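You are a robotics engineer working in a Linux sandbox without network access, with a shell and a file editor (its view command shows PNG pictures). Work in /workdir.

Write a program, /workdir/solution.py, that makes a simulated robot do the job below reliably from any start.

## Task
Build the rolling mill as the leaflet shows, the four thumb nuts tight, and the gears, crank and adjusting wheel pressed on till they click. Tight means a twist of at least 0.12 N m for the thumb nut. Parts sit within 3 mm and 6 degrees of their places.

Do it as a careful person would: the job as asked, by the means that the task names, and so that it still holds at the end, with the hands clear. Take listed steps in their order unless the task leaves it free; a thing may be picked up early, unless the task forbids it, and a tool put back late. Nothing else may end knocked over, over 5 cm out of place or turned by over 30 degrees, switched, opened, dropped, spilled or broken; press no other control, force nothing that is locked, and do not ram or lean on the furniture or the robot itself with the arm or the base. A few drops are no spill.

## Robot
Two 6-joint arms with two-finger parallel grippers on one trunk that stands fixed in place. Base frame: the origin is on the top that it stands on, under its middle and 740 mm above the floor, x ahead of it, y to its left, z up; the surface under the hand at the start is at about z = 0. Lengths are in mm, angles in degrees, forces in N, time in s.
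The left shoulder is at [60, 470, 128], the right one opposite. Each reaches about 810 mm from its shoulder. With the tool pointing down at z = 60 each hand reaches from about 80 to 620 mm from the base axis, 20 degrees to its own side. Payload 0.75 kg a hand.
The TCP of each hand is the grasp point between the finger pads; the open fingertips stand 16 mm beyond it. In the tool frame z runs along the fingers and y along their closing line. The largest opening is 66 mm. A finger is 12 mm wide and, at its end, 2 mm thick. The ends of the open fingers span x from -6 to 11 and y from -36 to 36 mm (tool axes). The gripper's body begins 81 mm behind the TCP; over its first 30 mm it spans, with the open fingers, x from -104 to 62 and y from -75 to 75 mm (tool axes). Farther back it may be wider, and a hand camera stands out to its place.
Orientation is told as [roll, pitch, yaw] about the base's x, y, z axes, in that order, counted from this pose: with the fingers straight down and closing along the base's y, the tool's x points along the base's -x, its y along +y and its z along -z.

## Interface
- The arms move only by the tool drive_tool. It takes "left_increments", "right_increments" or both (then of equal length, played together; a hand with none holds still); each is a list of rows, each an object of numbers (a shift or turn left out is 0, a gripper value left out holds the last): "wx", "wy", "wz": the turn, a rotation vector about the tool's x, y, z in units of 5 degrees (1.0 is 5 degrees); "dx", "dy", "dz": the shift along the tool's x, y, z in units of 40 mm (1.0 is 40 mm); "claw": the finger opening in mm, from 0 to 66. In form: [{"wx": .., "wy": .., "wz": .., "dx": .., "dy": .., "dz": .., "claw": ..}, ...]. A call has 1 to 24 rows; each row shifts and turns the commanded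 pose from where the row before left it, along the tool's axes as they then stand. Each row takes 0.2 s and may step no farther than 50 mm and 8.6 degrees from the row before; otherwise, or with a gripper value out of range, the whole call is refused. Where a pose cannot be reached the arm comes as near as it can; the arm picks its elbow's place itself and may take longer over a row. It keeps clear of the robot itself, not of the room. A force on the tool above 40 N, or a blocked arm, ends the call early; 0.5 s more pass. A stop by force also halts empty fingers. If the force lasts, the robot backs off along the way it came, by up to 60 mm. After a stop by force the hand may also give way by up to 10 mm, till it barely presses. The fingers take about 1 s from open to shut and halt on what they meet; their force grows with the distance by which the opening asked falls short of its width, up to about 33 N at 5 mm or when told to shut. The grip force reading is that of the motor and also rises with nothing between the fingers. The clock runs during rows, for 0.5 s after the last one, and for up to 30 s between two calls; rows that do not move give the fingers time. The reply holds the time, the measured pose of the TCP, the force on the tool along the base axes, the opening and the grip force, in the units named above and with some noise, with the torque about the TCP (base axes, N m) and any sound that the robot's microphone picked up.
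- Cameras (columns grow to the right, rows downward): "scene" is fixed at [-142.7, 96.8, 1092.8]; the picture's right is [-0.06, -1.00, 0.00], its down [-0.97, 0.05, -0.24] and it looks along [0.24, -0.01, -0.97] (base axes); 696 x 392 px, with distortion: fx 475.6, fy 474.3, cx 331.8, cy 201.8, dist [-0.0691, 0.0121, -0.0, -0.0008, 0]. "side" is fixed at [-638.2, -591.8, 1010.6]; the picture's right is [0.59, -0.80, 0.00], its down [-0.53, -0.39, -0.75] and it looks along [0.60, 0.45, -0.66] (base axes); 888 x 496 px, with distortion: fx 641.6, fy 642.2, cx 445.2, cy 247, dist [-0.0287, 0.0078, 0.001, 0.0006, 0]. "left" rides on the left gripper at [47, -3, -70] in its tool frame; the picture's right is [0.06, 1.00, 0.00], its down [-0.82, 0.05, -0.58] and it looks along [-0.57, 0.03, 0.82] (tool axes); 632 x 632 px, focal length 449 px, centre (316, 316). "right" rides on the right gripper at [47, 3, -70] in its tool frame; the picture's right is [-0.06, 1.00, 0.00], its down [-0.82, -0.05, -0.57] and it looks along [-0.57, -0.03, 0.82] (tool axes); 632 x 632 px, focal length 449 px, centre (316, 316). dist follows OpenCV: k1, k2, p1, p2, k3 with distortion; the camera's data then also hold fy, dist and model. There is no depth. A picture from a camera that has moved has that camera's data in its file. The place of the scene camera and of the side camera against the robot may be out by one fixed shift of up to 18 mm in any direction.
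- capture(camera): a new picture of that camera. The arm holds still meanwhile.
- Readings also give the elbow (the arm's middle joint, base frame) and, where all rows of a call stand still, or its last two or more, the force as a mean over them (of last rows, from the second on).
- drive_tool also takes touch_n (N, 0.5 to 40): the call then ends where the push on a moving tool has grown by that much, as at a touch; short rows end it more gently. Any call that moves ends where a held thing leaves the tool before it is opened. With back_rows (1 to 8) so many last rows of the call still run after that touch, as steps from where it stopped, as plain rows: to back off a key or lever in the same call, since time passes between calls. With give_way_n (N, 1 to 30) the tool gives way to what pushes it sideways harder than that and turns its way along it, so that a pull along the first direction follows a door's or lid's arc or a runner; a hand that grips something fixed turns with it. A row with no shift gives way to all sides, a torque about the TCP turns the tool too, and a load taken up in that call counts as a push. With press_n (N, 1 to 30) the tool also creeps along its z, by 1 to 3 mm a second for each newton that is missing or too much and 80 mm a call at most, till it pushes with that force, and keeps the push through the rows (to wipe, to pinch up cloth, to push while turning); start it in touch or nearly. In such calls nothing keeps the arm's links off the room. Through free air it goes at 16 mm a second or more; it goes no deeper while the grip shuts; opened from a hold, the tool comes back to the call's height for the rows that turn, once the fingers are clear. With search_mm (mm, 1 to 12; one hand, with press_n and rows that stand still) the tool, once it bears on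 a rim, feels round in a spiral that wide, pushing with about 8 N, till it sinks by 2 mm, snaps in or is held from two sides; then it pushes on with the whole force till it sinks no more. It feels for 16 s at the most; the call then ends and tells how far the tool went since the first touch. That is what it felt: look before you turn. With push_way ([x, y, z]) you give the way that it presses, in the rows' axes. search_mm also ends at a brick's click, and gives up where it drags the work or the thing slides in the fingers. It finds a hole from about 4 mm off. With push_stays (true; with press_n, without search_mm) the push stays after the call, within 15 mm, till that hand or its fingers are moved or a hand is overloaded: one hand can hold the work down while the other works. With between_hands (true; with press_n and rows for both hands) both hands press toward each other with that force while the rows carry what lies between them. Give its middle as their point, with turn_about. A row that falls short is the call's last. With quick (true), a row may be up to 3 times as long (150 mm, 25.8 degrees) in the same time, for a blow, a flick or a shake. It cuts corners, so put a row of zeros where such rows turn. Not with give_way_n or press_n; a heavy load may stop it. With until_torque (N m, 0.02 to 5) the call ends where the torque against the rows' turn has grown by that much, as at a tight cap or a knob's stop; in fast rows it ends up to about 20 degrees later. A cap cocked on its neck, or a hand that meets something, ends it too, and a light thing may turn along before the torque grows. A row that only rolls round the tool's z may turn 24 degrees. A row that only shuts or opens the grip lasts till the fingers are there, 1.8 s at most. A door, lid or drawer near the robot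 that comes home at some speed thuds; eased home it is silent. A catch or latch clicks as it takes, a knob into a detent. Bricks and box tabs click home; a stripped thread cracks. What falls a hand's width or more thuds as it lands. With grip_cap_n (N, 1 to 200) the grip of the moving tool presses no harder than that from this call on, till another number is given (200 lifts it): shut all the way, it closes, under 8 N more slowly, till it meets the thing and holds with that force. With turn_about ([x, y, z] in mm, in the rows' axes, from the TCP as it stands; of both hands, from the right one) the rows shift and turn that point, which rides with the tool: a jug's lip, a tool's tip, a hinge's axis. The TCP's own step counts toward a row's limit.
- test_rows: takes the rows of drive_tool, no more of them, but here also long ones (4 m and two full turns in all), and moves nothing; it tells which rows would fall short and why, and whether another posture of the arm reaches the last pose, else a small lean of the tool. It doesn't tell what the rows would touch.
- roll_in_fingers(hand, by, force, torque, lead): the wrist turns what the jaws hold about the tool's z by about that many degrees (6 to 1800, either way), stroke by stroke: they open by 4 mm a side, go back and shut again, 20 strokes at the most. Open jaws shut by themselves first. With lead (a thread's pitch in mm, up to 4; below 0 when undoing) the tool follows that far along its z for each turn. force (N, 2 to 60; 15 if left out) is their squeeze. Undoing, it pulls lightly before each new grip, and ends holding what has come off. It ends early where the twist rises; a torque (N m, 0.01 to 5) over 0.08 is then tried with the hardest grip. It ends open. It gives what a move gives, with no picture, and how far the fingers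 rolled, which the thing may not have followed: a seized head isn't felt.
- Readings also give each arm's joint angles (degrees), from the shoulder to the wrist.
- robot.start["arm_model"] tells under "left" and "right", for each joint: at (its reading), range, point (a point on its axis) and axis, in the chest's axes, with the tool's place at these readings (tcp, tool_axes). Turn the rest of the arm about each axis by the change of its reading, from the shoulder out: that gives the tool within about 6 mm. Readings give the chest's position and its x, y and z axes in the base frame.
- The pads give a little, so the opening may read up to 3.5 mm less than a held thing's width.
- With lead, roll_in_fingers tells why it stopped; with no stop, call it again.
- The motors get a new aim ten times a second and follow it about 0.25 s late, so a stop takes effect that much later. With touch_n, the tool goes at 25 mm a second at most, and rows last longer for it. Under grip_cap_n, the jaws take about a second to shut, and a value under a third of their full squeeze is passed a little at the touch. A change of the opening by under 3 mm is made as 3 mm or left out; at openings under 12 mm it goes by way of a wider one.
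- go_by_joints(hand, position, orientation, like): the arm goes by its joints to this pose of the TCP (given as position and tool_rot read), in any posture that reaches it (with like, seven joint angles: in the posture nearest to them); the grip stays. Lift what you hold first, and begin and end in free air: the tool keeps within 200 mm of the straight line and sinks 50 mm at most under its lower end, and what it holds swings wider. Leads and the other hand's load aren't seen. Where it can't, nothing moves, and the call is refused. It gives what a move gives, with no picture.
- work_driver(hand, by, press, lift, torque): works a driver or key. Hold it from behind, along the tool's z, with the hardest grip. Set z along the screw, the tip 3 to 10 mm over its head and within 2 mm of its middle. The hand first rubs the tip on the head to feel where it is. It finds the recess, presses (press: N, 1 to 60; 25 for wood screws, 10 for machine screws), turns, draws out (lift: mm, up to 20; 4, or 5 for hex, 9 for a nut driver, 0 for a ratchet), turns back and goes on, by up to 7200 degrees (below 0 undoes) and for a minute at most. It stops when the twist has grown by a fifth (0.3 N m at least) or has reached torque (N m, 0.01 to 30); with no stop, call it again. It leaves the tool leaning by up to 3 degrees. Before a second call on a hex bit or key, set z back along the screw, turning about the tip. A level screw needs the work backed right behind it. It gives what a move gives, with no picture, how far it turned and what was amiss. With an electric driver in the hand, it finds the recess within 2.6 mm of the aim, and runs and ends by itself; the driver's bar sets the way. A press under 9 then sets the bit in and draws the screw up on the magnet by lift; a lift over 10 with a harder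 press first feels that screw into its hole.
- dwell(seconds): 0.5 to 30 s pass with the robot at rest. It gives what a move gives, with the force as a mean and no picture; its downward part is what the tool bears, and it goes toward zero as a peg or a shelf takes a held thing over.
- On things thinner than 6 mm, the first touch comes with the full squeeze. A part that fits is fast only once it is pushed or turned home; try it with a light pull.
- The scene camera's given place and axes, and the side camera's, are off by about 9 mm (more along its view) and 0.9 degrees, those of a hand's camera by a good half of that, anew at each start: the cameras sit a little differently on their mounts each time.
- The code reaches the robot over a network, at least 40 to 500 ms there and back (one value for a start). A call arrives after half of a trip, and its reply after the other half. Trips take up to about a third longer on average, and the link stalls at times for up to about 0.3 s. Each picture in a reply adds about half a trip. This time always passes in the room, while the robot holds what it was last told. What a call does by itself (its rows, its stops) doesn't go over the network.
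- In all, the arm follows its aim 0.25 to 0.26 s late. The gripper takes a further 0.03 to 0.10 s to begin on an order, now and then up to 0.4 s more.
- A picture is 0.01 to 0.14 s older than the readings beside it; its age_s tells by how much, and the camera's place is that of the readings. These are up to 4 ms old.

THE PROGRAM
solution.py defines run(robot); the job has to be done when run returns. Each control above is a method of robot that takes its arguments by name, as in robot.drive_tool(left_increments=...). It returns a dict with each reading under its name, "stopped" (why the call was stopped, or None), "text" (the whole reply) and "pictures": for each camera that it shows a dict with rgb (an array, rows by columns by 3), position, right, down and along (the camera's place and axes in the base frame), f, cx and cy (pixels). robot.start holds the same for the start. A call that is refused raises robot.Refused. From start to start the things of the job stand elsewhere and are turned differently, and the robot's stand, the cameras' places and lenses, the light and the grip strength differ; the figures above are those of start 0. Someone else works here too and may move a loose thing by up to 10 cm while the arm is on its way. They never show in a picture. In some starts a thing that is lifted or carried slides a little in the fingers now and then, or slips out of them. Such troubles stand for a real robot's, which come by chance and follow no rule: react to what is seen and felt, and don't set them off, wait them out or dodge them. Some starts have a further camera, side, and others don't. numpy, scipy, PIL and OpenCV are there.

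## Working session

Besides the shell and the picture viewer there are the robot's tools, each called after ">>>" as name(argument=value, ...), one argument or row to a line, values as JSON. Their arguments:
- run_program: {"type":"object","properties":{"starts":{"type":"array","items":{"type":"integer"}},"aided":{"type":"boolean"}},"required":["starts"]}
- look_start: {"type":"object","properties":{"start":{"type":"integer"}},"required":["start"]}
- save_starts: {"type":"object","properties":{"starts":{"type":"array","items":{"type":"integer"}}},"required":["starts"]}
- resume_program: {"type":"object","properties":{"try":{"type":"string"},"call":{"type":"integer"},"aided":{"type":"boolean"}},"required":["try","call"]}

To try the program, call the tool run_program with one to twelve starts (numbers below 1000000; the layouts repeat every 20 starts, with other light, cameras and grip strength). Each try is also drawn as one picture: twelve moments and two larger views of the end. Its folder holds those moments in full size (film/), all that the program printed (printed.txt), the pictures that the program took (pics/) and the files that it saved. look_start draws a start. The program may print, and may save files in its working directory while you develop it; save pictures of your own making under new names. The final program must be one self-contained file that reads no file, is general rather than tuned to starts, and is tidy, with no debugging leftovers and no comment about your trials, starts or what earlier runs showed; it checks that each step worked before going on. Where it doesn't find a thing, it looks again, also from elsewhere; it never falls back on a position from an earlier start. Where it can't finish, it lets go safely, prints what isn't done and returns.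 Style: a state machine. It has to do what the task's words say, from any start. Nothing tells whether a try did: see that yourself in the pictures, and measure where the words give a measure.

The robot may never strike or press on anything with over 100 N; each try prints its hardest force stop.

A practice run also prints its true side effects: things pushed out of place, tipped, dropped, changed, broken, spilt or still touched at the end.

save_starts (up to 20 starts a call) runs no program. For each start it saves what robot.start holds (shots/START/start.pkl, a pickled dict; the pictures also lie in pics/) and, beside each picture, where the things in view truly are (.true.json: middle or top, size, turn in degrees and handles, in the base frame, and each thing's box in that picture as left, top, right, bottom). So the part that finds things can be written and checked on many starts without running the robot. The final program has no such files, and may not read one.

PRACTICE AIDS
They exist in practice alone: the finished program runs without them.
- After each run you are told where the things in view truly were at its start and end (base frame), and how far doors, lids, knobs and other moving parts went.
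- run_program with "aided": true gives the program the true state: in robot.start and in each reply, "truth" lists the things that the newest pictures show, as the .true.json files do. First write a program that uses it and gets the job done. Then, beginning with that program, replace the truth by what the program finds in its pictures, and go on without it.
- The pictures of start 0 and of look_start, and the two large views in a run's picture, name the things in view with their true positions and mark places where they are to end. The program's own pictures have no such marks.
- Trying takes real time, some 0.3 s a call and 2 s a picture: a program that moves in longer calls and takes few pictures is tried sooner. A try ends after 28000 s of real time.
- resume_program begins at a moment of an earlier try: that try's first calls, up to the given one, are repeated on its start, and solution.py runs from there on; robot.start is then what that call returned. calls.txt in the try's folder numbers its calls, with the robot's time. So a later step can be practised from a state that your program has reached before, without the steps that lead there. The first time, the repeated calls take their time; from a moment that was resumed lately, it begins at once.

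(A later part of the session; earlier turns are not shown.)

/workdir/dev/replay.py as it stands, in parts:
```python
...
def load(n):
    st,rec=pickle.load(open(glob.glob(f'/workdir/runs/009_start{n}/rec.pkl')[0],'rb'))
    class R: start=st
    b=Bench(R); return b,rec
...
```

```bash
cd /workdir; ls runs | tail -14; cat dev/ed.py; grep -n "== screw" runs/028_start56/log.txt | head; awk '/== screw/{c++} c==1' runs/028_start56/log.txt | cut -c1-190 | head -130
```

```text
026_start28
027_start28
028_start42
028_start44
028_start45
028_start46
028_start47
028_start50
028_start51
028_start53
028_start55
028_start56
028_start58
028_start59
def sub(f,a,b):
    import glob
    f=glob.glob('/workdir/src/'+f+'*')[0] if f[:2].isdigit() else '/workdir/'+f
    s=open(f).read(); assert s.count(a)==1,(f,s.count(a),a); open(f,'w').write(s.replace(a,b))
618:[ 475 1423] == screw thumb nut inhand [-1.16 -0.17  0.42 -0.95 -1.81 -0.02] off seat [-0.17  0.27  6.88  0.37  0.06 -0.22]
795:[ 595 1907] == screw thumb nut inhand [-0.68 -0.15  4.75 -1.3  -1.72 -0.01] off seat [-0.03  0.35  6.65  0.69 -0.36 -0.13]
894:[ 671 2373] == screw thumb nut inhand [-1.27  0.07  1.05  0.2  -0.49  0.01] off seat [ 0.14  0.39  7.36 -0.59  0.39  0.06]
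1004:[ 740 2798] == screw thumb nut inhand [-0.55 -0.03 -0.26 -0.18 -2.21 -0.  ] off seat [-0.08  0.25  7.78 -0.13  0.52 -0.22]
[ 475 1423] == screw thumb nut inhand [-1.16 -0.17  0.42 -0.95 -1.81 -0.02] off seat [-0.17  0.27  6.88  0.37  0.06 -0.22]
[ 476 1434]    bear 2 F [ 1.  -2.2 10.1] [-0.18 -0.51  6.88  0.3  -0.01 -0.39]
[ 477 1448]    roll claw 0 -> 159 T 0.08 w 19.6 F [ 1.1 -4.1  9.1] off [-1.43 -1.34  2.21] nut 6.9 t 756.3
[ 478 1454]    roll claw 31 -> -158 T -0.05 w 30.5 F [ 1.7 -6.6  2.5] off [-3.55 -2.56 -5.75] nut 6.9 t 760.1
[ 479 1456]    sight l frame True 0.70  793 [-0.4   0.2   0.02  0.04  0.04  0.09] 
[ 479 1456]    sight l thumb nut True 0.70  842 [-0.32  0.19 -0.43  0.2   0.75 -0.  ] alt 0.71
[ 480 1461]    nudge [-0.9  -2.89 -4.81]
[ 481 1462]    nudge [ 2.21 -1.74 -4.57]
[ 482 1463]    nudge [ 1.93 -0.67 -0.37]
[ 483 1464]    nudge [ 0.59 -0.02  2.35]
[ 484 1464]    nudge [0.27 0.11 2.75]
[ 485 1465]    nudge [-1.12  0.44  3.06]
[ 486 1466]    nudge [-2.84  0.93  3.16]
[ 487 1466]    nudge [-1.13  0.42 -1.62]
[ 488 1481]    roll claw 0 -> 159 T 0.05 w 18.5 F [ 2.2 -7.2  1.9] off [-0.76 -1.42 -3.84] nut 6.5 t 771.5
[ 489 1487]    roll claw 31 -> -159 T -0.04 w 30.5 F [ 2.4 -6.1  1.7] off [-0.31  2.21 -5.17] nut 6.5 t 775.4
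[ 490 1489]    sight l frame True 0.65  733 [ 0.33 -0.17 -0.14  0.01 -0.03  0.06] 
[ 490 1489]    sight l thumb nut True 0.65  765 [ 0.29 -0.1  -1.33  0.21 -0.05 -0.  ] alt 0.65
[ 491 1490]    nudge [ 0.65  2.54 -2.57]
[ 492 1491]    nudge [ 1.72 -0.28 -2.39]
[ 493 1491]    nudge [ 2.46 -0.54 -1.62]
[ 494 1492]    nudge [ 0.66 -0.17  3.52]
[ 495 1493]    nudge [-1.04  0.19  3.54]
[ 496 1493]    nudge [-2.56  0.61  3.53]
[ 497 1494]    nudge [-1.18  0.25 -0.46]
[ 498 1511]    roll claw 0 -> 159 T 0.06 w 18.5 F [ 1.4 -6.1  3.3] off [-0.31 -1.44 -1.85] nut 5.2 t 785.9
[ 499 1516]    roll claw 31 -> -158 T -0.04 w 30.5 F [ 0.5 -4.7  0. ] off [-1.45 -2.62 -3.27] nut 5.2 t 789.8
[ 500 1517]    sight l frame True 0.69  755 [ 0.14  0.   -0.1   0.02 -0.01 -0.  ] 
[ 500 1518]    sight l thumb nut True 0.66  832 [ 0.3  -0.08 -0.93 -0.05  0.05 -0.  ] alt 0.67
[ 501 1541]    roll claw 0 -> 159 T 0.13 w 18.5 F [ 1.5 -6.4  0.8] off [-0.05 -1.34 -2.8 ] nut 4.3 t 795.3
[ 502 1549]    roll claw 31 -> -158 T -0.04 w 30.5 F [ 0.6 -6.9  1.4] off [-1.51 -2.65 -2.79] nut 4.3 t 799.1
[ 503 1550]    sight l frame True 0.70  756 [ 0.02  0.01 -0.01  0.03  0.01  0.01] 
[ 503 1550]    sight l thumb nut True 0.64  831 [ 0.09 -0.1  -0.81 -0.11  0.09 -0.  ] alt 0.66
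[ 504 1551]    nudge [-0.85 -2.81 -2.44]
[ 505 1552]    nudge [ 0.72 -1.04 -2.26]
[ 506 1553]    nudge [ 1.5  -0.78 -0.87]
[ 507 1554]    nudge [ 0.79 -0.61  0.04]
[ 508 1574]    roll claw 0 -> 159 T 0.11 w 18.5 F [-0.6 -2.   0.9] off [ 1.76 -1.29 -0.32] nut 3.4 t 807.0
[ 509 1580]    roll claw 31 -> -158 T -0.09 w 30.5 F [ 0.9 -4.6  0. ] off [-3.25  1.61  2.52] nut 3.4 t 810.9
[ 510 1581]    sight l frame True 0.71  764 [-0.13 -0.16 -0.04  0.01  0.02  0.01] 
[ 510 1581]    sight l thumb nut True 0.60  776 [-0.06 -0.26 -0.98  0.01 -0.03  0.  ] alt 0.60
[ 511 1583]    nudge [-0.42  0.96  0.76]
[ 512 1605]    roll claw 0 -> 159 T 0.05 w 18.5 F [ 1.  -7.9 -0.1] off [ 0.38 -1.19 -1.14] nut 2.5 t 816.8
[ 513 1611]    roll claw 31 -> -158 T -0.04 w 30.5 F [ 0.8 -6.4  1.9] off [-0.49 -0.16 -0.02] nut 2.5 t 820.6
[ 514 1613]    sight l frame True 0.70  744 [-0.03  0.06 -0.06  0.04  0.01 -0.03] 
[ 514 1613]    sight l thumb nut True 0.63  811 [ 0.03  0.04 -1.17 -0.    0.11 -0.  ] alt 0.63
[ 516 1667]   <drive_tool> stopped in row 12 (left hand): the torque grew by the amount asked; the commanded pose is now the measured one
[ 516 1667]    roll claw 0 -> 108 T -0.16 w 18.5 F [ 1.4 -1.6  3.1] off [ 1.61 -0.77 -0.46] nut 1.3 t 832.0
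[ 517 1673]    roll claw 31 -> -159 T -0.06 w 30.8 F [ 1.5 -8.   2.5] off [-4.49 -1.53 -2.5 ] nut 1.3 t 835.5
[ 518 1676]    sight l frame True 0.72  789 [-0.4  -0.04 -0.    0.02  0.04  0.02] 
[ 518 1676]    sight l thumb nut True 0.65  796 [-0.25  0.1  -1.03  0.01  0.13  0.  ] alt 0.66
[ 519 1683]    nudge [-2.62 -2.3  -2.39]
[ 520 1686]    nudge [-0.11 -0.69 -2.29]
[ 521 1687]    nudge [ 0.83 -1.26 -2.32]
[ 522 1688]    nudge [ 2.97 -0.71 -1.85]
[ 523 1688]    nudge [ 1.8  -0.45  1.56]
[ 524 1689]    nudge [0.63 0.04 3.2 ]
[ 525 1690]    nudge [-0.03  0.21  3.42]
[ 526 1690]    nudge [-1.65  0.76  3.34]
[ 526 1690] == tighten thumb nut 
[ 527 1696]    roll claw 0 -> -156 T 0.44 w 18.8 F [-0.7 -1.8  5.6] off [-2.45 -0.9   3.3 ] nut 0.4 t 845.0
[ 528 1702]    roll claw 0 -> -152 T 0.41 w 19.3 F [-2.   1.1  1.1] off [-2.82 -0.76  3.3 ] nut 0.4 t 846.4
[ 529 1707]    roll claw 0 -> -148 T 0.34 w 19.6 F [-2.6  0.7  1.6] off [-2.78 -0.69  3.2 ] nut 0.4 t 847.8
[ 529 1707] == release thumb nut  off seat [-0.17  0.16  0.39  0.24  0.99 -0.  ]
[ 530 1710]    grip 31 -> 30.5 0.0
[ 531 1711] == check thumb nut 
[ 532 1712]    grip 66 -> 65.5 0.0
[ 533 1713]    sight l frame True 0.74  890 [ 0.46 -0.35  0.51 -0.06 -0.1  -0.06] 
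[ 533 1714]    sight l thumb nut True 0.64  673 [ 0.09 -0.18 -0.23  0.01  0.    0.  ] alt 0.65
[ 533 1714] == choose thumb nut  off seat [-0.13  0.13  0.11  0.26  1.02 -0.  ]
[ 533 1714] == choose thumb nut 
[ 535 1719]    travel l [310. 400. 230.] off [-0.52 -0.14 -4.12 -0.21  0.02  0.11] q [ 15. -19. 109.   2.  91.  11.]
[ 535 1719] == reach thumb nut 
[ 536 1722]    travel r [  29.36 -202.03   95.64] off [-0.93  0.71  0.13 -0.4   0.14 -0.01] q [ 96. -11. 128.   0.  63.  17.]
[ 537 1724]    sight r thumb nut True 0.76  567 [-0.95 -0.9   1.02 -0.03  0.09  0.09] alt 0.76
[ 539 1726]    creep r 1 off [ 0.1  1.1  0.7 -0.2 -0.1 -0. ]
[ 540 1728]    sight r thumb nut True 0.75  757 [ 0.03 -0.16  0.32 -0.06  0.13 -0.09] alt 0.75
[ 544 1732]    creep r 4 off [-0.8 -0.4  0.2 -0.1 -0.   0.2]
[ 544 1732] == grasp thumb nut 
[ 545 1734]    grip 0 -> 19.3 30.7
[ 547 1738]    sight r thumb nut True 0.64  668 [ 0.58  0.13  0.05 -0.12  0.7  -0.  ] alt 0.62
[ 547 1738] == carry thumb nut inhand [ 0.82  0.04 -0.08  0.07 -0.71  0.01]
[ 548 1742]    travel r [194.61 -21.59 204.84] off [ 0.12 -1.2   0.95 -0.23  0.03 -0.23] q [73. 22. 64.  1. 95. 49.]
[ 548 1742] == align thumb nut inhand [ 0.82  0.04 -0.08  0.07 -0.71  0.01]
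[ 549 1744]    sight r thumb nut True 0.48  670 [-0.11 -0.15 -0.55  0.28 -0.27 -0.01] alt 0.48
[ 549 1745]    sight r frame True 0.74  987 [-0.3  -0.46  0.21 -0.06  0.04  0.01] alt 0.74
[ 549 1745]    sight r thumb nut True 0.78  775 [ 0.08 -0.21  0.    0.1   0.14  0.01] 
[ 549 1745]    sight r grooved roller True 0.64  324 [ 0.52  0.16 -0.1   0.01 -0.06 -0.17] 
[ 549 1745]    sight r plain roller True 0.65  328 [ 0.03  0.34 -0.27  0.01  0.11 -0.27] 
[ 549 1745]    sight r yoke True 0.67 1810 [-0.35 -0.06  0.08 -0.15 -0.07  0.22] 
[ 549 1745]    sight r spacer bearing True 0.80  230 [ 0.32  0.15  0.11 -0.01  0.01  0.04] 
[ 549 1745]    sight r spacer bearing True 0.71  196 [ 0.01  0.02 -0.04  0.02 -0.09  0.01] 
[ 549 1745]    sight r pressure block True 0.76  227 [ 0.18  0.11  0.12 -0.03  0.02 -0.02] 
[ 549 1745]    sight r bottom bearing True 0.70  173 [ 0.36  0.13 -0.02 -0.04 -0.02 -0.03] 
[ 549 1745]    sight r bottom bearing True 0.80  165 [-0.02 -0.1   0.03  0.03 -0.05  0.  ] 
[ 549 1745]    sight r pressure block True 0.76  135 [ 0.22  0.05 -0.06 -0.   -0.05 -0.  ] 
[ 553 1753]    creep r 4 off [ 0.7 -1.   1.8 -0.  -0.   0.1]
[ 554 1754]    sight r thumb nut True 0.79  670 [-0.03  0.08  0.05 -0.16  0.03  0.01] alt 0.80
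[ 554 1755]    sight r frame True 0.71  915 [-0.39  0.    0.21 -0.01 -0.02 -0.01] alt 0.72
[ 554 1755]    sight r thumb nut True 0.78  195 [-0.    0.08 -0.04  0.08  0.07 -0.  ] 
[ 554 1755]    sight r grooved roller True 0.69  388 [ 0.45  0.12 -0.26 -0.   -0.11 -0.1 ] 
[ 554 1755]    sight r plain roller True 0.64  345 [-0.24  0.3  -0.18  0.01 -0.01 -0.  ] 
[ 554 1755]    sight r yoke True 0.60 1234 [-0.22 -0.14  0.03 -0.12  0.11  0.06] 
[ 554 1755]    sight r spacer bearing True 0.82  263 [ 0.18  0.22  0.16 -0.01  0.05  0.06] 
[ 554 1755]    sight r spacer bearing True 0.64  246 [ 0.07 -0.03 -0.06 -0.03  0.02 -0.03] 
[ 554 1755]    sight r pressure block True 0.77  214 [ 0.08  0.15  0.12 -0.05  0.06  0.  ] 
[ 554 1755]    sight r bottom bearing True 0.62  208 [ 0.2  -0.01 -0.07 -0.03 -0.08  0.01] 
[ 554 1755]    sight r bottom bearing True 0.82  195 [ 0.02 -0.11  0.02  0.04 -0.06  0.03] 
[ 554 1755]    sight r pressure block True 0.72  154 [-0.11  0.01 -0.1  -0.04  0.05  0.03] 
[ 558 1763]    creep r 4 off [ 0.7  0.6 -0.7  0.1 -0.   0. ]
[ 558 1763] == insert thumb nut inhand [ 0.62  0.07  0.3   0.11 -0.45  0.01] off seat [ 0.68  0.61  0.54  0.15 -0.04  0.02]
[ 559 1766]      feed lag [ 0.4 -0.1  1.6  0.   0.   0. ] dq [-0.1  0.1  0.2  0.  -0.3 -0.1] F [0.0, 1.2, 7.3]
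[ 560 1769]    sight r thumb nut True 0.80  671 [-0.01  0.04  0.01 -0.06  0.09  0.  ] alt 0.80
[ 560 1769]    sight r frame True 0.73  944 [-0.38 -0.29 -0.09  0.02 -0.05  0.  ] alt 0.73
[ 560 1769]    sight r grooved roller True 0.63  400 [ 0.38  0.04 -0.46 -0.01 -0.12 -0.12] 
[ 560 1769]    sight r plain roller True 0.65  375 [-0.18  0.06 -0.22 -0.    0.02  0.05] 
[ 560 1769]    sight r yoke True 0.59 1170 [-0.25 -0.08 -0.21 -0.15  0.09 -0.03] 
[ 560 1769]    sight r spacer bearing True 0.81  271 [0.16 0.28 0.19 0.   0.05 0.08] 
[ 560 1770]    sight r spacer bearing True 0.69  263 [ 0.55  0.03  0.02 -0.01 -0.23  0.07] 
[ 560 1770]    sight r pressure block True 0.81  169 [ 0.01  0.18  0.11 -0.01  0.05  0.01] 
[ 560 1770]    sight r bottom bearing True 0.62  222 [ 0.26  0.04 -0.05 -0.03 -0.04  0.01] 
[ 560 1770]    sight r bottom bearing True 0.83  210 [ 0.05 -0.14  0.01  0.03 -0.07  0.03] 
[ 560 1770]    sight r pressure block True 0.74  172 [-0.22  0.    0.05 -0.06  0.05  0.11] 
[ 560 1770] == release thumb nut inhand [ 0.63  0.03  0.29  0.07 -0.55  0.  ] off seat [-0.31 -0.75 -0.07 -0.08  0.11 -0.03]
[ 561 1789]    bear 0 F [-0.5 -0.4  6.2] [ 0.02  0.07  0.25 -0.14  0.11  0.02]
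[ 562 1801]    grip 31 -> 30.2 0.1
[ 563 1807] == check thumb nut 
[ 564 1808]    grip 66 -> 66.1 0.0
[ 565 1809]    sight r frame True 0.68 1028 [ 0.15  0.13  0.15  0.   -0.   -0.  ] 
[ 565 1809]    sight r thumb nut True 0.79  726 [-0.03 -0.78  0.74 -0.04  0.21  0.  ] alt 0.80
```

```bash
cd /workdir; awk '/== insert gear/{c++} c>=1' runs/028_start56/log.txt | grep -v "sight r \(plain\|groov\|yoke\|spacer\|bottom\|pressure\|thumb\)" | cut -c1-200 | head -110; for s in 42 44 45 46 47 50 51 53 55 56 58 59; do echo "-- $s"; grep SETBACK runs/028_start$s/log.txt | cut -c1-130 | head -4; done
```

```text
[ 817 3285] == insert gear inhand [-0.91 -0.04 -0.31 -0.18  0.27 -0.14] off seat [-0.38  0.44 31.95 -0.2  -0.08  0.16]
[ 818 3289]      feed lag [-0.9  0.6 -0.   0.1  0.2  0.2] dq [ 0.   0.  -0.  -0.3  0.1  0.3] F [-1.2, -3.8, 0.9]
[ 819 3301]      feed lag [-0.4  0.7  2.   0.2  0.1  0.1] dq [ 0.3  0.1 -0.2 -0.  -0.1  0.2] F [-2.6, -7.0, 1.0]
[ 820 3313]      feed lag [-0.1  0.7  5.4  0.4  0.1 -0.2] dq [ 0.8  0.3 -0.4  0.4 -0.3 -0.1] F [-3.2, -12.5, 4.1]
[ 821 3326]      feed lag [ 0.2 -0.2  0.3  0.2  0.1 -0. ] dq [-0.   0.1 -0.2 -0.3  0.2  0.1] F [-2.5, -3.6, -0.4]
[ 822 3336]      feed lag [ 0.2 -0.4  0.   0.2  0.1 -0. ] dq [-0.1  0.1 -0.3 -0.3  0.2  0.1] F [-3.1, -4.4, 0.7]
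[ 823 3344]      feed lag [-0.1  0.   1.4  0.2  0.2 -0.1] dq [ 0.2  0.2 -0.3 -0.1  0.   0.1] F [-2.2, -6.5, 1.6]
[ 824 3348]    sight r gear True 0.56 1201 [ 0.05  0.03 -0.2  -0.06  0.32 -0.  ] alt 0.56
[ 824 3348]    sight r frame True 0.72  721 [-0.36 -0.22  0.28 -0.02 -0.06  0.09] alt 0.72
[ 824 3349] == shift_grip gear inhand [-0.84 -0.   -0.24 -0.09 -0.05 -0.07]
[ 825 3382]    bear 0 F [-3.5 -5.8  2.1] [ 0.46  0.18 -0.12  0.22  0.55 -0.08]
[ 826 3391]    grip 40 -> 40.3 0.0
[ 828 3400]    grip 23.6 -> 23.2 0.2
[ 829 3409]      feed lag [ 3.6 -1.7  2.2 -0.3 -1.2  0.3] dq [-0.   0.2 -0.2  1.4  0.1 -0.3] F [0.0, -0.9, -1.9]
[ 830 3417]      feed lag [ 0.7  0.2  2.5  0.3 -0.8  0.5] dq [ 0.   0.4 -0.1  1.   0.5 -0.3] F [-0.2, -3.2, -0.7]
[ 831 3426]      feed lag [ 0.8  1.2  4.7  0.6 -0.7  0.5] dq [ 0.4  0.5 -0.4  0.9  0.5 -0.2] F [-2.1, -8.1, 1.9]
[ 831 3426] == press gear inhand [-4.6   0.01  5.31 -0.09 -0.05 -0.07] off seat [ 0.76  1.16  1.04  0.58 -0.66  0.47]
[ 832 3441]    bear 3 F [  2.3 -10.   -0.2] [-0.81  0.44  0.45  0.29 -0.11  0.11]
[ 833 3457]   <drive_tool> heard: snap
[ 833 3457]    bear 6 F [  3.9 -16.7  -0.1] [-2.14 -0.1  -0.69  0.12  0.49 -0.03]
[ 833 3457] == release gear inhand [-4.6   0.01  5.31 -0.09 -0.05 -0.07] off seat [-2.14 -0.1  -0.69  0.12  0.49 -0.03]
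[ 834 3471]    bear 0 F [-1.  -3.1 -1.1] [-1.28  0.24 -0.36  0.27  0.23 -0.04]
[ 835 3478]    grip 42 -> 42.3 0.1
[ 836 3480] == check gear 
[ 837 3482]    grip 66 -> 66.1 0.0
[ 838 3484]    sight r frame True 0.61 1191 [-0.48 -0.2  -0.59 -0.01  0.11 -0.05] 
[ 838 3484]    sight r gear True 0.56  882 [ 0.3   0.25 -1.95  0.42 -0.32  0.  ] alt 0.57
[ 838 3484] == choose gear  off seat [ 0.21  0.17 -1.84  0.39 -0.3   0.  ]
[ 838 3485] == reach gear 
[ 839 3492]    travel r [ 135.72 -149.39   93.61] off [ 5.19 -2.12  0.76  0.3   1.34 -0.17] q [ 88.   5. 113. -21.  71. -58.]
[ 840 3494]    sight r gear True 0.73  875 [-1.33  0.26 -0.43 -0.    0.04 -0.  ] alt 0.73
[ 842 3498]    creep r 1 off [-0.8 -1.2 -1.   0.3 -0.1 -0.4]
[ 843 3499]    sight r gear True 0.67 1228 [ 0.26 -0.15 -0.67  0.01  0.01 -0.  ] alt 0.67
[ 847 3506]    creep r 4 off [-0.   0.2 -0.2 -0.1 -0.   0.1]
[ 847 3506] == grasp gear 
[ 848 3509]    grip 0 -> 31.4 31.3
[ 850 3514]    sight r gear True 0.61 1378 [-0.07 -0.44  0.16 -0.93  0.42 -0.02] alt 0.61
[ 850 3514] == carry gear inhand [-0.05  0.05 -0.32  0.39 -0.93  0.16]
[ 851 3525]    travel r [228.46 -99.53 110.5 ] off [-6.21 -7.86 -2.52  2.06 -1.45  0.37] q [  39.   12.  126.   87.   66. -134.]
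[ 851 3525] == align gear inhand [-0.05  0.05 -0.32  0.39 -0.93  0.16]
[ 852 3526]    sight r gear True 0.60 1379 [ 0.04  0.11 -0.14  0.76 -0.14  0.  ] alt 0.60
[ 852 3527]    sight r frame True 0.58  187 [-1.03 -1.53  1.68 -0.14  0.09  0.09] alt 0.64
[ 852 3527]    sight r gear True 0.59  991 [ 1.21  1.27 -0.77 -0.39  0.09  0.01] 
[ 855 3535]    creep r 3 off [-0.1 -0.3 -0.2 -0.1  0.4 -0.2]
[ 856 3538]    sight r gear True 0.58 1384 [-0.04 -0.04 -0.05 -0.03  0.11 -0.  ] alt 0.58
[ 856 3538]    sight r frame True 0.66  183 [-0.42  0.04 -0.33  0.03 -0.    0.01] alt 0.71
[ 856 3538]    sight r gear True 0.61 1204 [ 0.06 -0.01  0.    0.15 -0.12  0.  ] 
[ 860 3548]    creep r 4 off [-0.4 -0.8 -0.9 -0.3  0.1 -0. ]
[ 860 3548] == insert gear inhand [-0.23  0.04 -0.29  0.37 -0.2   0.15] off seat [-0.36 -0.82 13.96 -0.28  0.1  -0.01]
[ 861 3550]      feed lag [ 0.3  0.7  0.1 -0.1  0.2 -0. ] dq [-0.  -0.  -0.2 -0.4  0.1  0.3] F [-1.5, -5.3, 3.1]
[ 862 3560]      feed lag [-0.1  0.8  1.2  0.   0.2  0.1] dq [ 0.1  0.  -0.3 -0.1  0.1  0.3] F [-2.0, -7.7, 2.5]
[ 863 3570]      feed lag [-0.4  0.9  5.8  0.1  0.3  0.2] dq [ 0.9  0.3 -0.6  0.4 -0.3  0.5] F [-2.1, -14.1, 4.2]
[ 864 3578]      feed lag [-0.3  1.7  8.3  0.4  0.2  0.3] dq [ 1.2  0.4 -0.8  0.7 -0.3  0.7] F [-3.6, -18.6, 4.3]
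[ 865 3581]    sight r gear True 0.54 1369 [-0.11  0.69  0.51 -0.67  0.29 -0.  ] alt 0.58
[ 865 3581]    sight r gear True 0.57 1232 [-0.11  0.07 -0.16 -0.01  0.03  0.  ] 
[ 865 3581] == shift_grip gear inhand [ 0.59  0.04 -0.46  0.64 -0.83  0.25]
[ 866 3600]    bear 0 F [-3.2 -6.4  3.1] [-0.02  2.29  9.58 -0.33  0.41  0.37]
[ 867 3609]    grip 40 -> 40.3 0.1
[ 869 3612]    grip 23.6 -> 23.2 0.1
[ 870 3613]      feed lag [ 4.1  1.4  0.9  0.7 -1.   0.7] dq [-0.1  0.3 -0.3  1.   0.1  0.4] F [0.9, -0.7, -2.7]
[ 871 3614]      feed lag [ 2.5  0.2  1.1  0.6 -0.6  0.7] dq [-0.   0.5 -0.2  0.8  0.2  0.3] F [-0.8, -1.6, -0.2]
[ 872 3615]      feed lag [ 0.8 -2.3  0.2 -0.  -0.1  0.7] dq [-0.   0.6 -0.3 -0.1  0.2  0.5] F [-2.9, -3.0, 1.8]
[ 873 3616]      feed lag [ 0.4 -1.   0.5 -0.1 -0.   0.5] dq [ 0.1  0.2 -0.3 -0.2 -0.   0.6] F [-3.0, -3.9, 0.6]
[ 874 3618]      feed lag [ 1.  -0.7  0.3 -0.1 -0.   0.5] dq [-0.   0.3 -0.4 -0.3  0.   0.7] F [-2.7, -3.6, 0.8]
[ 874 3618] == press gear inhand [-1.79 -0.04  5.8   0.64 -0.83  0.25] off seat [ 1.03 -0.68 -1.36 -0.13 -0.01  0.46]
[ 875 3623]    bear 3 F [-0.8 -3.   1.2] [ 4.62 -2.16 -8.18 -0.45 -0.35  0.13]
[ 876 3638]    bear 0 F [-1.5 -4.5  1.1] [ 3.74 -1.82 -8.66 -0.34 -0.16  0.19]
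[ 876 3638] SETBACK press gear Setback('the gear does not click')
[ 876 3638] == recover gear inhand [-1.79 -0.04  5.8   0.64 -0.83  0.25]
[ 876 3638] == release gear inhand [-1.79 -0.04  5.8   0.64 -0.83  0.25] off seat [ 3.74 -1.82 -8.66 -0.34 -0.16  0.19]
[ 877 3655]    bear 0 F [-2.1 -4.2  1.4] [ 3.6  -1.82 -8.7  -0.34 -0.17  0.22]
[ 878 3668]    grip 42 -> 42.3 0.1
[ 879 3673] == check gear 
[ 880 3675]    grip 66 -> 66.1 0.0
[ 881 3676]    sight r frame True 0.72  231 [-0.62 -0.14 -0.15 -0.04  0.02  0.03] 
[ 881 3677]    sight r gear True 0.65  190 [  2.31  -1.23 -13.8   -0.28  -0.58   0.01] STRAYED (narrow 0.26)
[ 881 3677] SETBACK check gear Setback('the gear is not home')
[ 881 3677] == recover gear 
[ 882 3679] == search gear 
[ 882 3679] == choose gear  off seat [  2.1   -1.13 -22.39  -0.28  -0.59   0.  ]
[ 882 3679] == reach gear 
[ 886 3715]    travel r [ 228.69 -106.66  109.46] off [-2.29 -3.44 -0.08  1.   -0.83  0.27] q [ 37.  15. 130. -85. -71.  22.]
[ 887 3717]    sight r gear True 0.73  169 [ 0.99  0.84 -0.08  0.09 -0.73 -0.04] alt 0.74
[ 889 3721]    creep r 1 off [-0.5 -0.3  0.3 -0.1  0.1  0.1]
[ 890 3723]    sight r gear True 0.71  180 [ 0.15 -0.5   0.33 -0.33 -0.23 -0.  ] alt 0.76
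[ 894 3760]   <drive_tool> stops so far: 1, the hardest at 42 N | stopped in row 2 (right hand): the force on the tool passed its limit at 42 N (the readings are from after the stop); the commanded po
[ 894 3760] SETBACK reach gear Setback('the right arm was stopped: stopped in row 2 (right hand): the force on the tool passed its limit at 42 N (the readings are from after the stop); the commanded p
[ 894 3760] == recover gear 
[ 895 3763]   <drive_tool> stops so far: 1, the hardest at 42 N
[ 895 3763]    grip 55.9 -> 56.0 0.0
[ 896 3765]   <drive_tool> stops so far: 1, the hardest at 42 N
[ 896 3765] == search gear 
[ 896 3765] == choose gear 
[ 896 3766] == reach gear 
[ 897 3769]   <go_by_joints> stops so far: 1, the hardest at 42 N
[ 898 3770]   <drive_tool> stops so far: 1, the hardest at 42 N
[ 898 3770]    travel r [ 229.19 -106.67  108.61] off [-3.39 -0.69  0.73 -0.09 -0.65 -0.77] q [ 37.  15. 130. -87. -72.  22.]
[ 899 3772]    sight r gear True 0.76  136 [ 0.43  0.13 -0.13  0.05 -0.04  0.  ] alt 0.74
[ 900 3774]   <drive_tool> stops so far: 1, the hardest at 42 N
[ 901 3776]   <drive_tool> stops so far: 1, the hardest at 42 N
[ 901 3776]    creep r 1 off [ 1.6  2.2 -0.6 -0.9  0.4 -0.1]
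[ 902 3778] SETBACK reach gear Setback('the gear is not where it was')
[ 902 3778] == recover gear 
[ 903 3780]   <drive_tool> stops so far: 1, the hardest at 42 N
[ 903 3780]    grip 55.9 -> 56.0 0.0
[ 904 3781]   <drive_tool> stops so far: 1, the hardest at 42 N
[ 904 3781] == search gear 
[ 905 3783]   <go_by_joints> stops so far: 1, the hardest at 42 N
[ 906 3789]   <drive_tool> stops so far: 1, the hardest at 42 N
[ 907 3791]   <drive_tool> stops so far: 1, the hardest at 42 N
-- 42
[ 442 1492] SETBACK grasp thumb nut Setback('the right arm was stopped: stopped in row 3 (right hand): the held thing left the too
[ 758 3382] SETBACK stroke thumb nut Setback('the thumb nut does not come tight')
[ 768 3398] SETBACK stroke thumb nut Setback('the thumb nut does not come tight')
[ 777 3413] SETBACK stroke thumb nut Setback('the thumb nut does not come tight')
-- 44
[ 635 2444] SETBACK regrip thumb nut Setback('the left arm was stopped: stopped in row 1 (left hand): the force on the tool passed
[ 922 4363] SETBACK stroke thumb nut Setback('the thumb nut does not come tight')
[ 931 4378] SETBACK stroke thumb nut Setback('the thumb nut does not come tight')
[ 940 4391] SETBACK stroke thumb nut Setback('the thumb nut does not come tight')
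-- 45
[ 684 2841] SETBACK stroke thumb nut Setback('the thumb nut does not come tight')
[ 693 2856] SETBACK stroke thumb nut Setback('the thumb nut does not come tight')
[ 702 2870] SETBACK stroke thumb nut Setback('the thumb nut does not come tight')
[ 712 2886] SETBACK stroke thumb nut Setback('the thumb nut does not come tight')
-- 46
[ 300  984] SETBACK insert grooved roller Setback('the grooved roller is held up on its way in')
[ 527 1717] SETBACK check thumb nut Setback('the thumb nut is not home')
[ 617 2167] SETBACK check thumb nut Setback('the thumb nut is not home')
[ 786 2732] SETBACK stroke thumb nut Setback('the thumb nut does not come tight')
-- 47
[ 715 3256] SETBACK stroke thumb nut Setback('the thumb nut does not come tight')
[ 724 3284] SETBACK stroke thumb nut Setback('the thumb nut does not come tight')
[ 733 3299] SETBACK stroke thumb nut Setback('the thumb nut does not come tight')
[ 742 3314] SETBACK stroke thumb nut Setback('the thumb nut does not come tight')
-- 50
[ 886 3738] SETBACK stroke thumb nut Setback('the thumb nut does not come tight')
[ 895 3754] SETBACK stroke thumb nut Setback('the thumb nut does not come tight')
[ 904 3770] SETBACK stroke thumb nut Setback('the thumb nut does not come tight')
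[ 913 3785] SETBACK stroke thumb nut Setback('the thumb nut does not come tight')
-- 51
[ 672 2616] SETBACK stroke thumb nut Setback('the thumb nut does not come tight')
[ 681 2627] SETBACK stroke thumb nut Setback('the thumb nut does not come tight')
[ 690 2639] SETBACK stroke thumb nut Setback('the thumb nut does not come tight')
[ 699 2650] SETBACK stroke thumb nut Setback('the thumb nut does not come tight')
-- 53
[ 186  679] SETBACK insert spacer bearing Setback('the spacer bearing is held up on its way in')
[ 213  733] SETBACK insert spacer bearing Setback('the spacer bearing is held up on its way in')
[ 710 2724] SETBACK stroke thumb nut Setback('the thumb nut does not come tight')
[ 719 2735] SETBACK stroke thumb nut Setback('the thumb nut does not come tight')
-- 55
[ 180  681] SETBACK insert spacer bearing Setback('the spacer bearing is held up on its way in')
[ 837 3958] SETBACK check thumb nut Setback('the thumb nut is not home')
[1104 5123] SETBACK stroke thumb nut Setback('the thumb nut does not come tight')
[1120 5176] SETBACK grasp thumb nut Setback('the right arm was stopped: stopped in row 3 (right hand): the held thing left the too
-- 56
[  84  502] SETBACK insert bottom bearing Setback('the bottom bearing is held up on its way in')
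[ 639 2288] SETBACK reach thumb nut Setback('the thumb nut is not where it was')
[ 876 3638] SETBACK press gear Setback('the gear does not click')
[ 881 3677] SETBACK check gear Setback('the gear is not home')
-- 58
[ 899 4357] SETBACK stroke thumb nut Setback('the thumb nut does not come tight')
[ 907 4371] SETBACK stroke thumb nut Setback('the thumb nut does not come tight')
[ 916 4385] SETBACK stroke thumb nut Setback('the thumb nut does not come tight')
[ 924 4398] SETBACK stroke thumb nut Setback('the thumb nut does not come tight')
-- 59
[ 675 2496] SETBACK stroke thumb nut Setback('the thumb nut does not come tight')
[ 684 2505] SETBACK stroke thumb nut Setback('the thumb nut does not come tight')
[ 694 2515] SETBACK stroke thumb nut Setback('the thumb nut does not come tight')
[ 702 2522] SETBACK stroke thumb nut Setback('the thumb nut does not come tight')
```

```bash
cd /workdir; cat dev/tight.py; python3 dev/tight.py 028 | cut -c1-220 | head -70; python3 - <<'E'
import pickle,glob,numpy as np
rows=[]
for f in sorted(glob.glob('runs/028_start*/arm.pkl')):
    for a in pickle.load(open(f,'rb')):
        if a[2] in('reach','align','put_down') and a[8] is not None: rows.append((a[2],a[3],np.array(a[8])))
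for st in('reach','align'):
    F=np.array([r[2] for r in rows if r[0]==st]); print(st,len(F),'z pct',np.percentile(F[:,2],[0,1,50,99,99.9,100]).round(1),'xy',np.percentile(np.hypot(F[:,0],F[:,1]),[50,99,99.9,100]).round(1))
E
```

```text
import re,sys,glob
for f in sorted(glob.glob('/workdir/runs/%s_*/log.txt'%sys.argv[1])):
    L=open(f).read().splitlines(); print(f.split('/')[-2]); out=''; n=0; intight=0
    for l in L:
        if '== screw' in l: print('  ',out) if out else 0; out=l[:11]; n=0
        if '== tighten' in l: n+=1; intight=3; out+=' |' if n<4 else ''
        m=re.search(r'roll claw 0 -> (\S+) T (\S+) w (\S+)',l)
        if m and intight:
            intight-=1
            if n<4: out+=' %s/%s'%(m[2],m[3])
        if '== release thumb' in l and n: out+=' REL(%d)'%n
    print('  ',out,'(%d)'%n)
028_start42
   [ 515 1743] | 0.13/19.4 0.06/19.0 0.12/18.7 | 0.10/19.5 0.04/19.0 0.04/18.9 | 0.10/19.5 0.10/19.0 0.08/18.7 (24)
028_start44
   [ 481 1441] | 0.26/18.9 0.27/18.9 0.37/19.2 REL(1) REL(1)
   [ 604 2071] | 0.40/18.5 0.41/19.2 0.33/19.6 REL(1)
   [ 682 2561] | 0.15/19.6 0.11/19.2 0.06/19.2 | 0.12/19.6 0.12/19.6 0.08/19.2 | 0.16/19.6 0.14/19.2 0.06/19.2 (24)
028_start45
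   [ 446 1443] | -0.00/18.9 0.04/18.7 0.22/18.7 | 0.02/19.1 0.03/18.7 0.20/18.7 | 0.03/19.1 0.10/18.7 0.32/18.7 (24)
028_start46
   [ 503 1547] | 0.09/0.0 0.07/0.0 0.05/0.0 REL(1) REL(1) (1)
028_start47
   [ 485 1624] | 0.06/19.1 0.06/18.8 0.26/18.6 | 0.09/19.2 0.05/18.9 0.17/18.6 | 0.12/19.2 -0.03/18.8 0.23/18.5 (24)
028_start50
   [ 506 1533] | 0.19/18.6 0.32/18.7 0.42/19.0 REL(1) REL(1)
   [ 647 2232] | 0.06/19.2 0.05/18.8 0.22/18.6 | 0.06/19.2 0.06/18.8 0.24/18.6 | 0.08/19.2 0.08/18.8 0.21/18.6 (24)
028_start51
   [ 441 1412] | 0.10/19.3 0.02/18.8 0.09/18.5 | 0.11/19.3 0.07/19.0 0.09/18.8 | 0.09/19.3 0.01/19.0 0.13/18.5 (24)
028_start53
   [ 487 1399] | 0.08/19.2 0.02/18.9 0.10/18.5 | 0.08/19.2 0.06/18.9 0.08/18.5 | 0.07/19.2 0.01/18.9 0.10/18.5 (24)
028_start55
   [ 474 1459] | 0.13/19.8 0.11/19.6 0.06/19.3 | 0.17/19.9 0.13/19.8 0.11/19.6 | 0.19/19.9 0.09/19.9 0.10/19.6 REL(4) REL(4)
   [ 629 2213] | 0.42/18.8 0.38/19.1 0.36/19.3 REL(1)
   [ 701 2696] | 0.03/18.6 0.06/18.6 0.08/18.6 | 0.28/18.6 0.30/18.6 0.42/18.8 REL(2)
   [ 784 3347] | 0.24/17.6 0.07/18.0 0.31/18.0 REL(1) | 0.02/0.0 0.07/0.0 0.05/0.0 | -0.05/0.0 0.00/0.0 0.02/0.0 (3)
028_start56
   [ 475 1423] | 0.44/18.8 0.41/19.3 0.34/19.6 REL(1) REL(1)
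   [ 595 1907] | 0.47/18.8 0.41/19.0 0.38/19.6 REL(1)
   [ 671 2373] | 0.34/18.5 0.51/18.8 0.44/19.3 REL(1)
   [ 740 2798] | 0.29/19.9 0.20/19.9 0.07/19.3 REL(1) (1)
028_start58
   [ 431 1433] | 0.23/19.8 0.12/19.5 0.06/19.4 | 0.28/19.8 0.30/19.8 0.23/19.8 REL(2) REL(2)
   [ 557 2065] | 0.46/18.7 0.40/19.0 0.35/19.5 REL(1)
   [ 632 2559] | 0.09/19.0 0.07/18.6 0.27/18.4 | 0.03/19.2 -0.03/18.7 0.19/18.6 | 0.02/19.2 0.01/18.9 0.20/18.6 (24)
028_start59
   [ 442 1269] | 0.15/19.6 0.08/19.2 0.02/18.9 | 0.09/19.6 0.05/19.2 -0.04/18.9 | 0.15/19.6 0.09/19.4 0.06/18.9 (24)
reach 1112 z pct [-5.2 -3.6  1.9  3.2  5.4  8. ] xy [ 1.2 10.1 16.9 29.9]
align 1542 z pct [-8.2 -6.1  0.2 22.5 30.8 32.4] xy [ 3.5 12.6 13.6 14.5]
```

```bash
cd /workdir; python3 - <<'E'
import pickle,glob,numpy as np
np.set_printoptions(precision=1,suppress=True,linewidth=200)
for f in sorted(glob.glob('runs/028_start*/arm.pkl')):
    A=pickle.load(open(f,'rb'))
    o=[(a[0],a[1][0],a[2][:2],(a[3] or '')[:7],a[8][2]) for a in A if a[2] in('reach','align') and a[8] is not None and a[8][2]>15]
    print(f[5:16],o[:14])
E
```

```text
028_start42 []
028_start44 []
028_start45 []
028_start46 [(876, 'l', 'al', 'thumb n', 18.7), (877, 'l', 'al', 'thumb n', 24.0), (881, 'l', 'al', 'thumb n', 16.7), (882, 'l', 'al', 'thumb n', 24.8), (883, 'l', 'al', 'thumb n', 32.4), (895, 'l', 'al', 'thumb n', 19.7), (896, 'l', 'al', 'thumb n', 24.8), (909, 'l', 'al', 'thumb n', 17.3), (910, 'l', 'al', 'thumb n', 24.4), (944, 'l', 'al', 'thumb n', 16.1), (945, 'l', 'al', 'thumb n', 20.7), (946, 'l', 'al', 'thumb n', 28.3), (950, 'l', 'al', 'thumb n', 17.0), (951, 'l', 'al', 'thumb n', 23.9)]
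028_start47 []
028_start50 []
028_start51 []
028_start53 []
028_start55 []
028_start56 []
028_start58 []
028_start59 []
```

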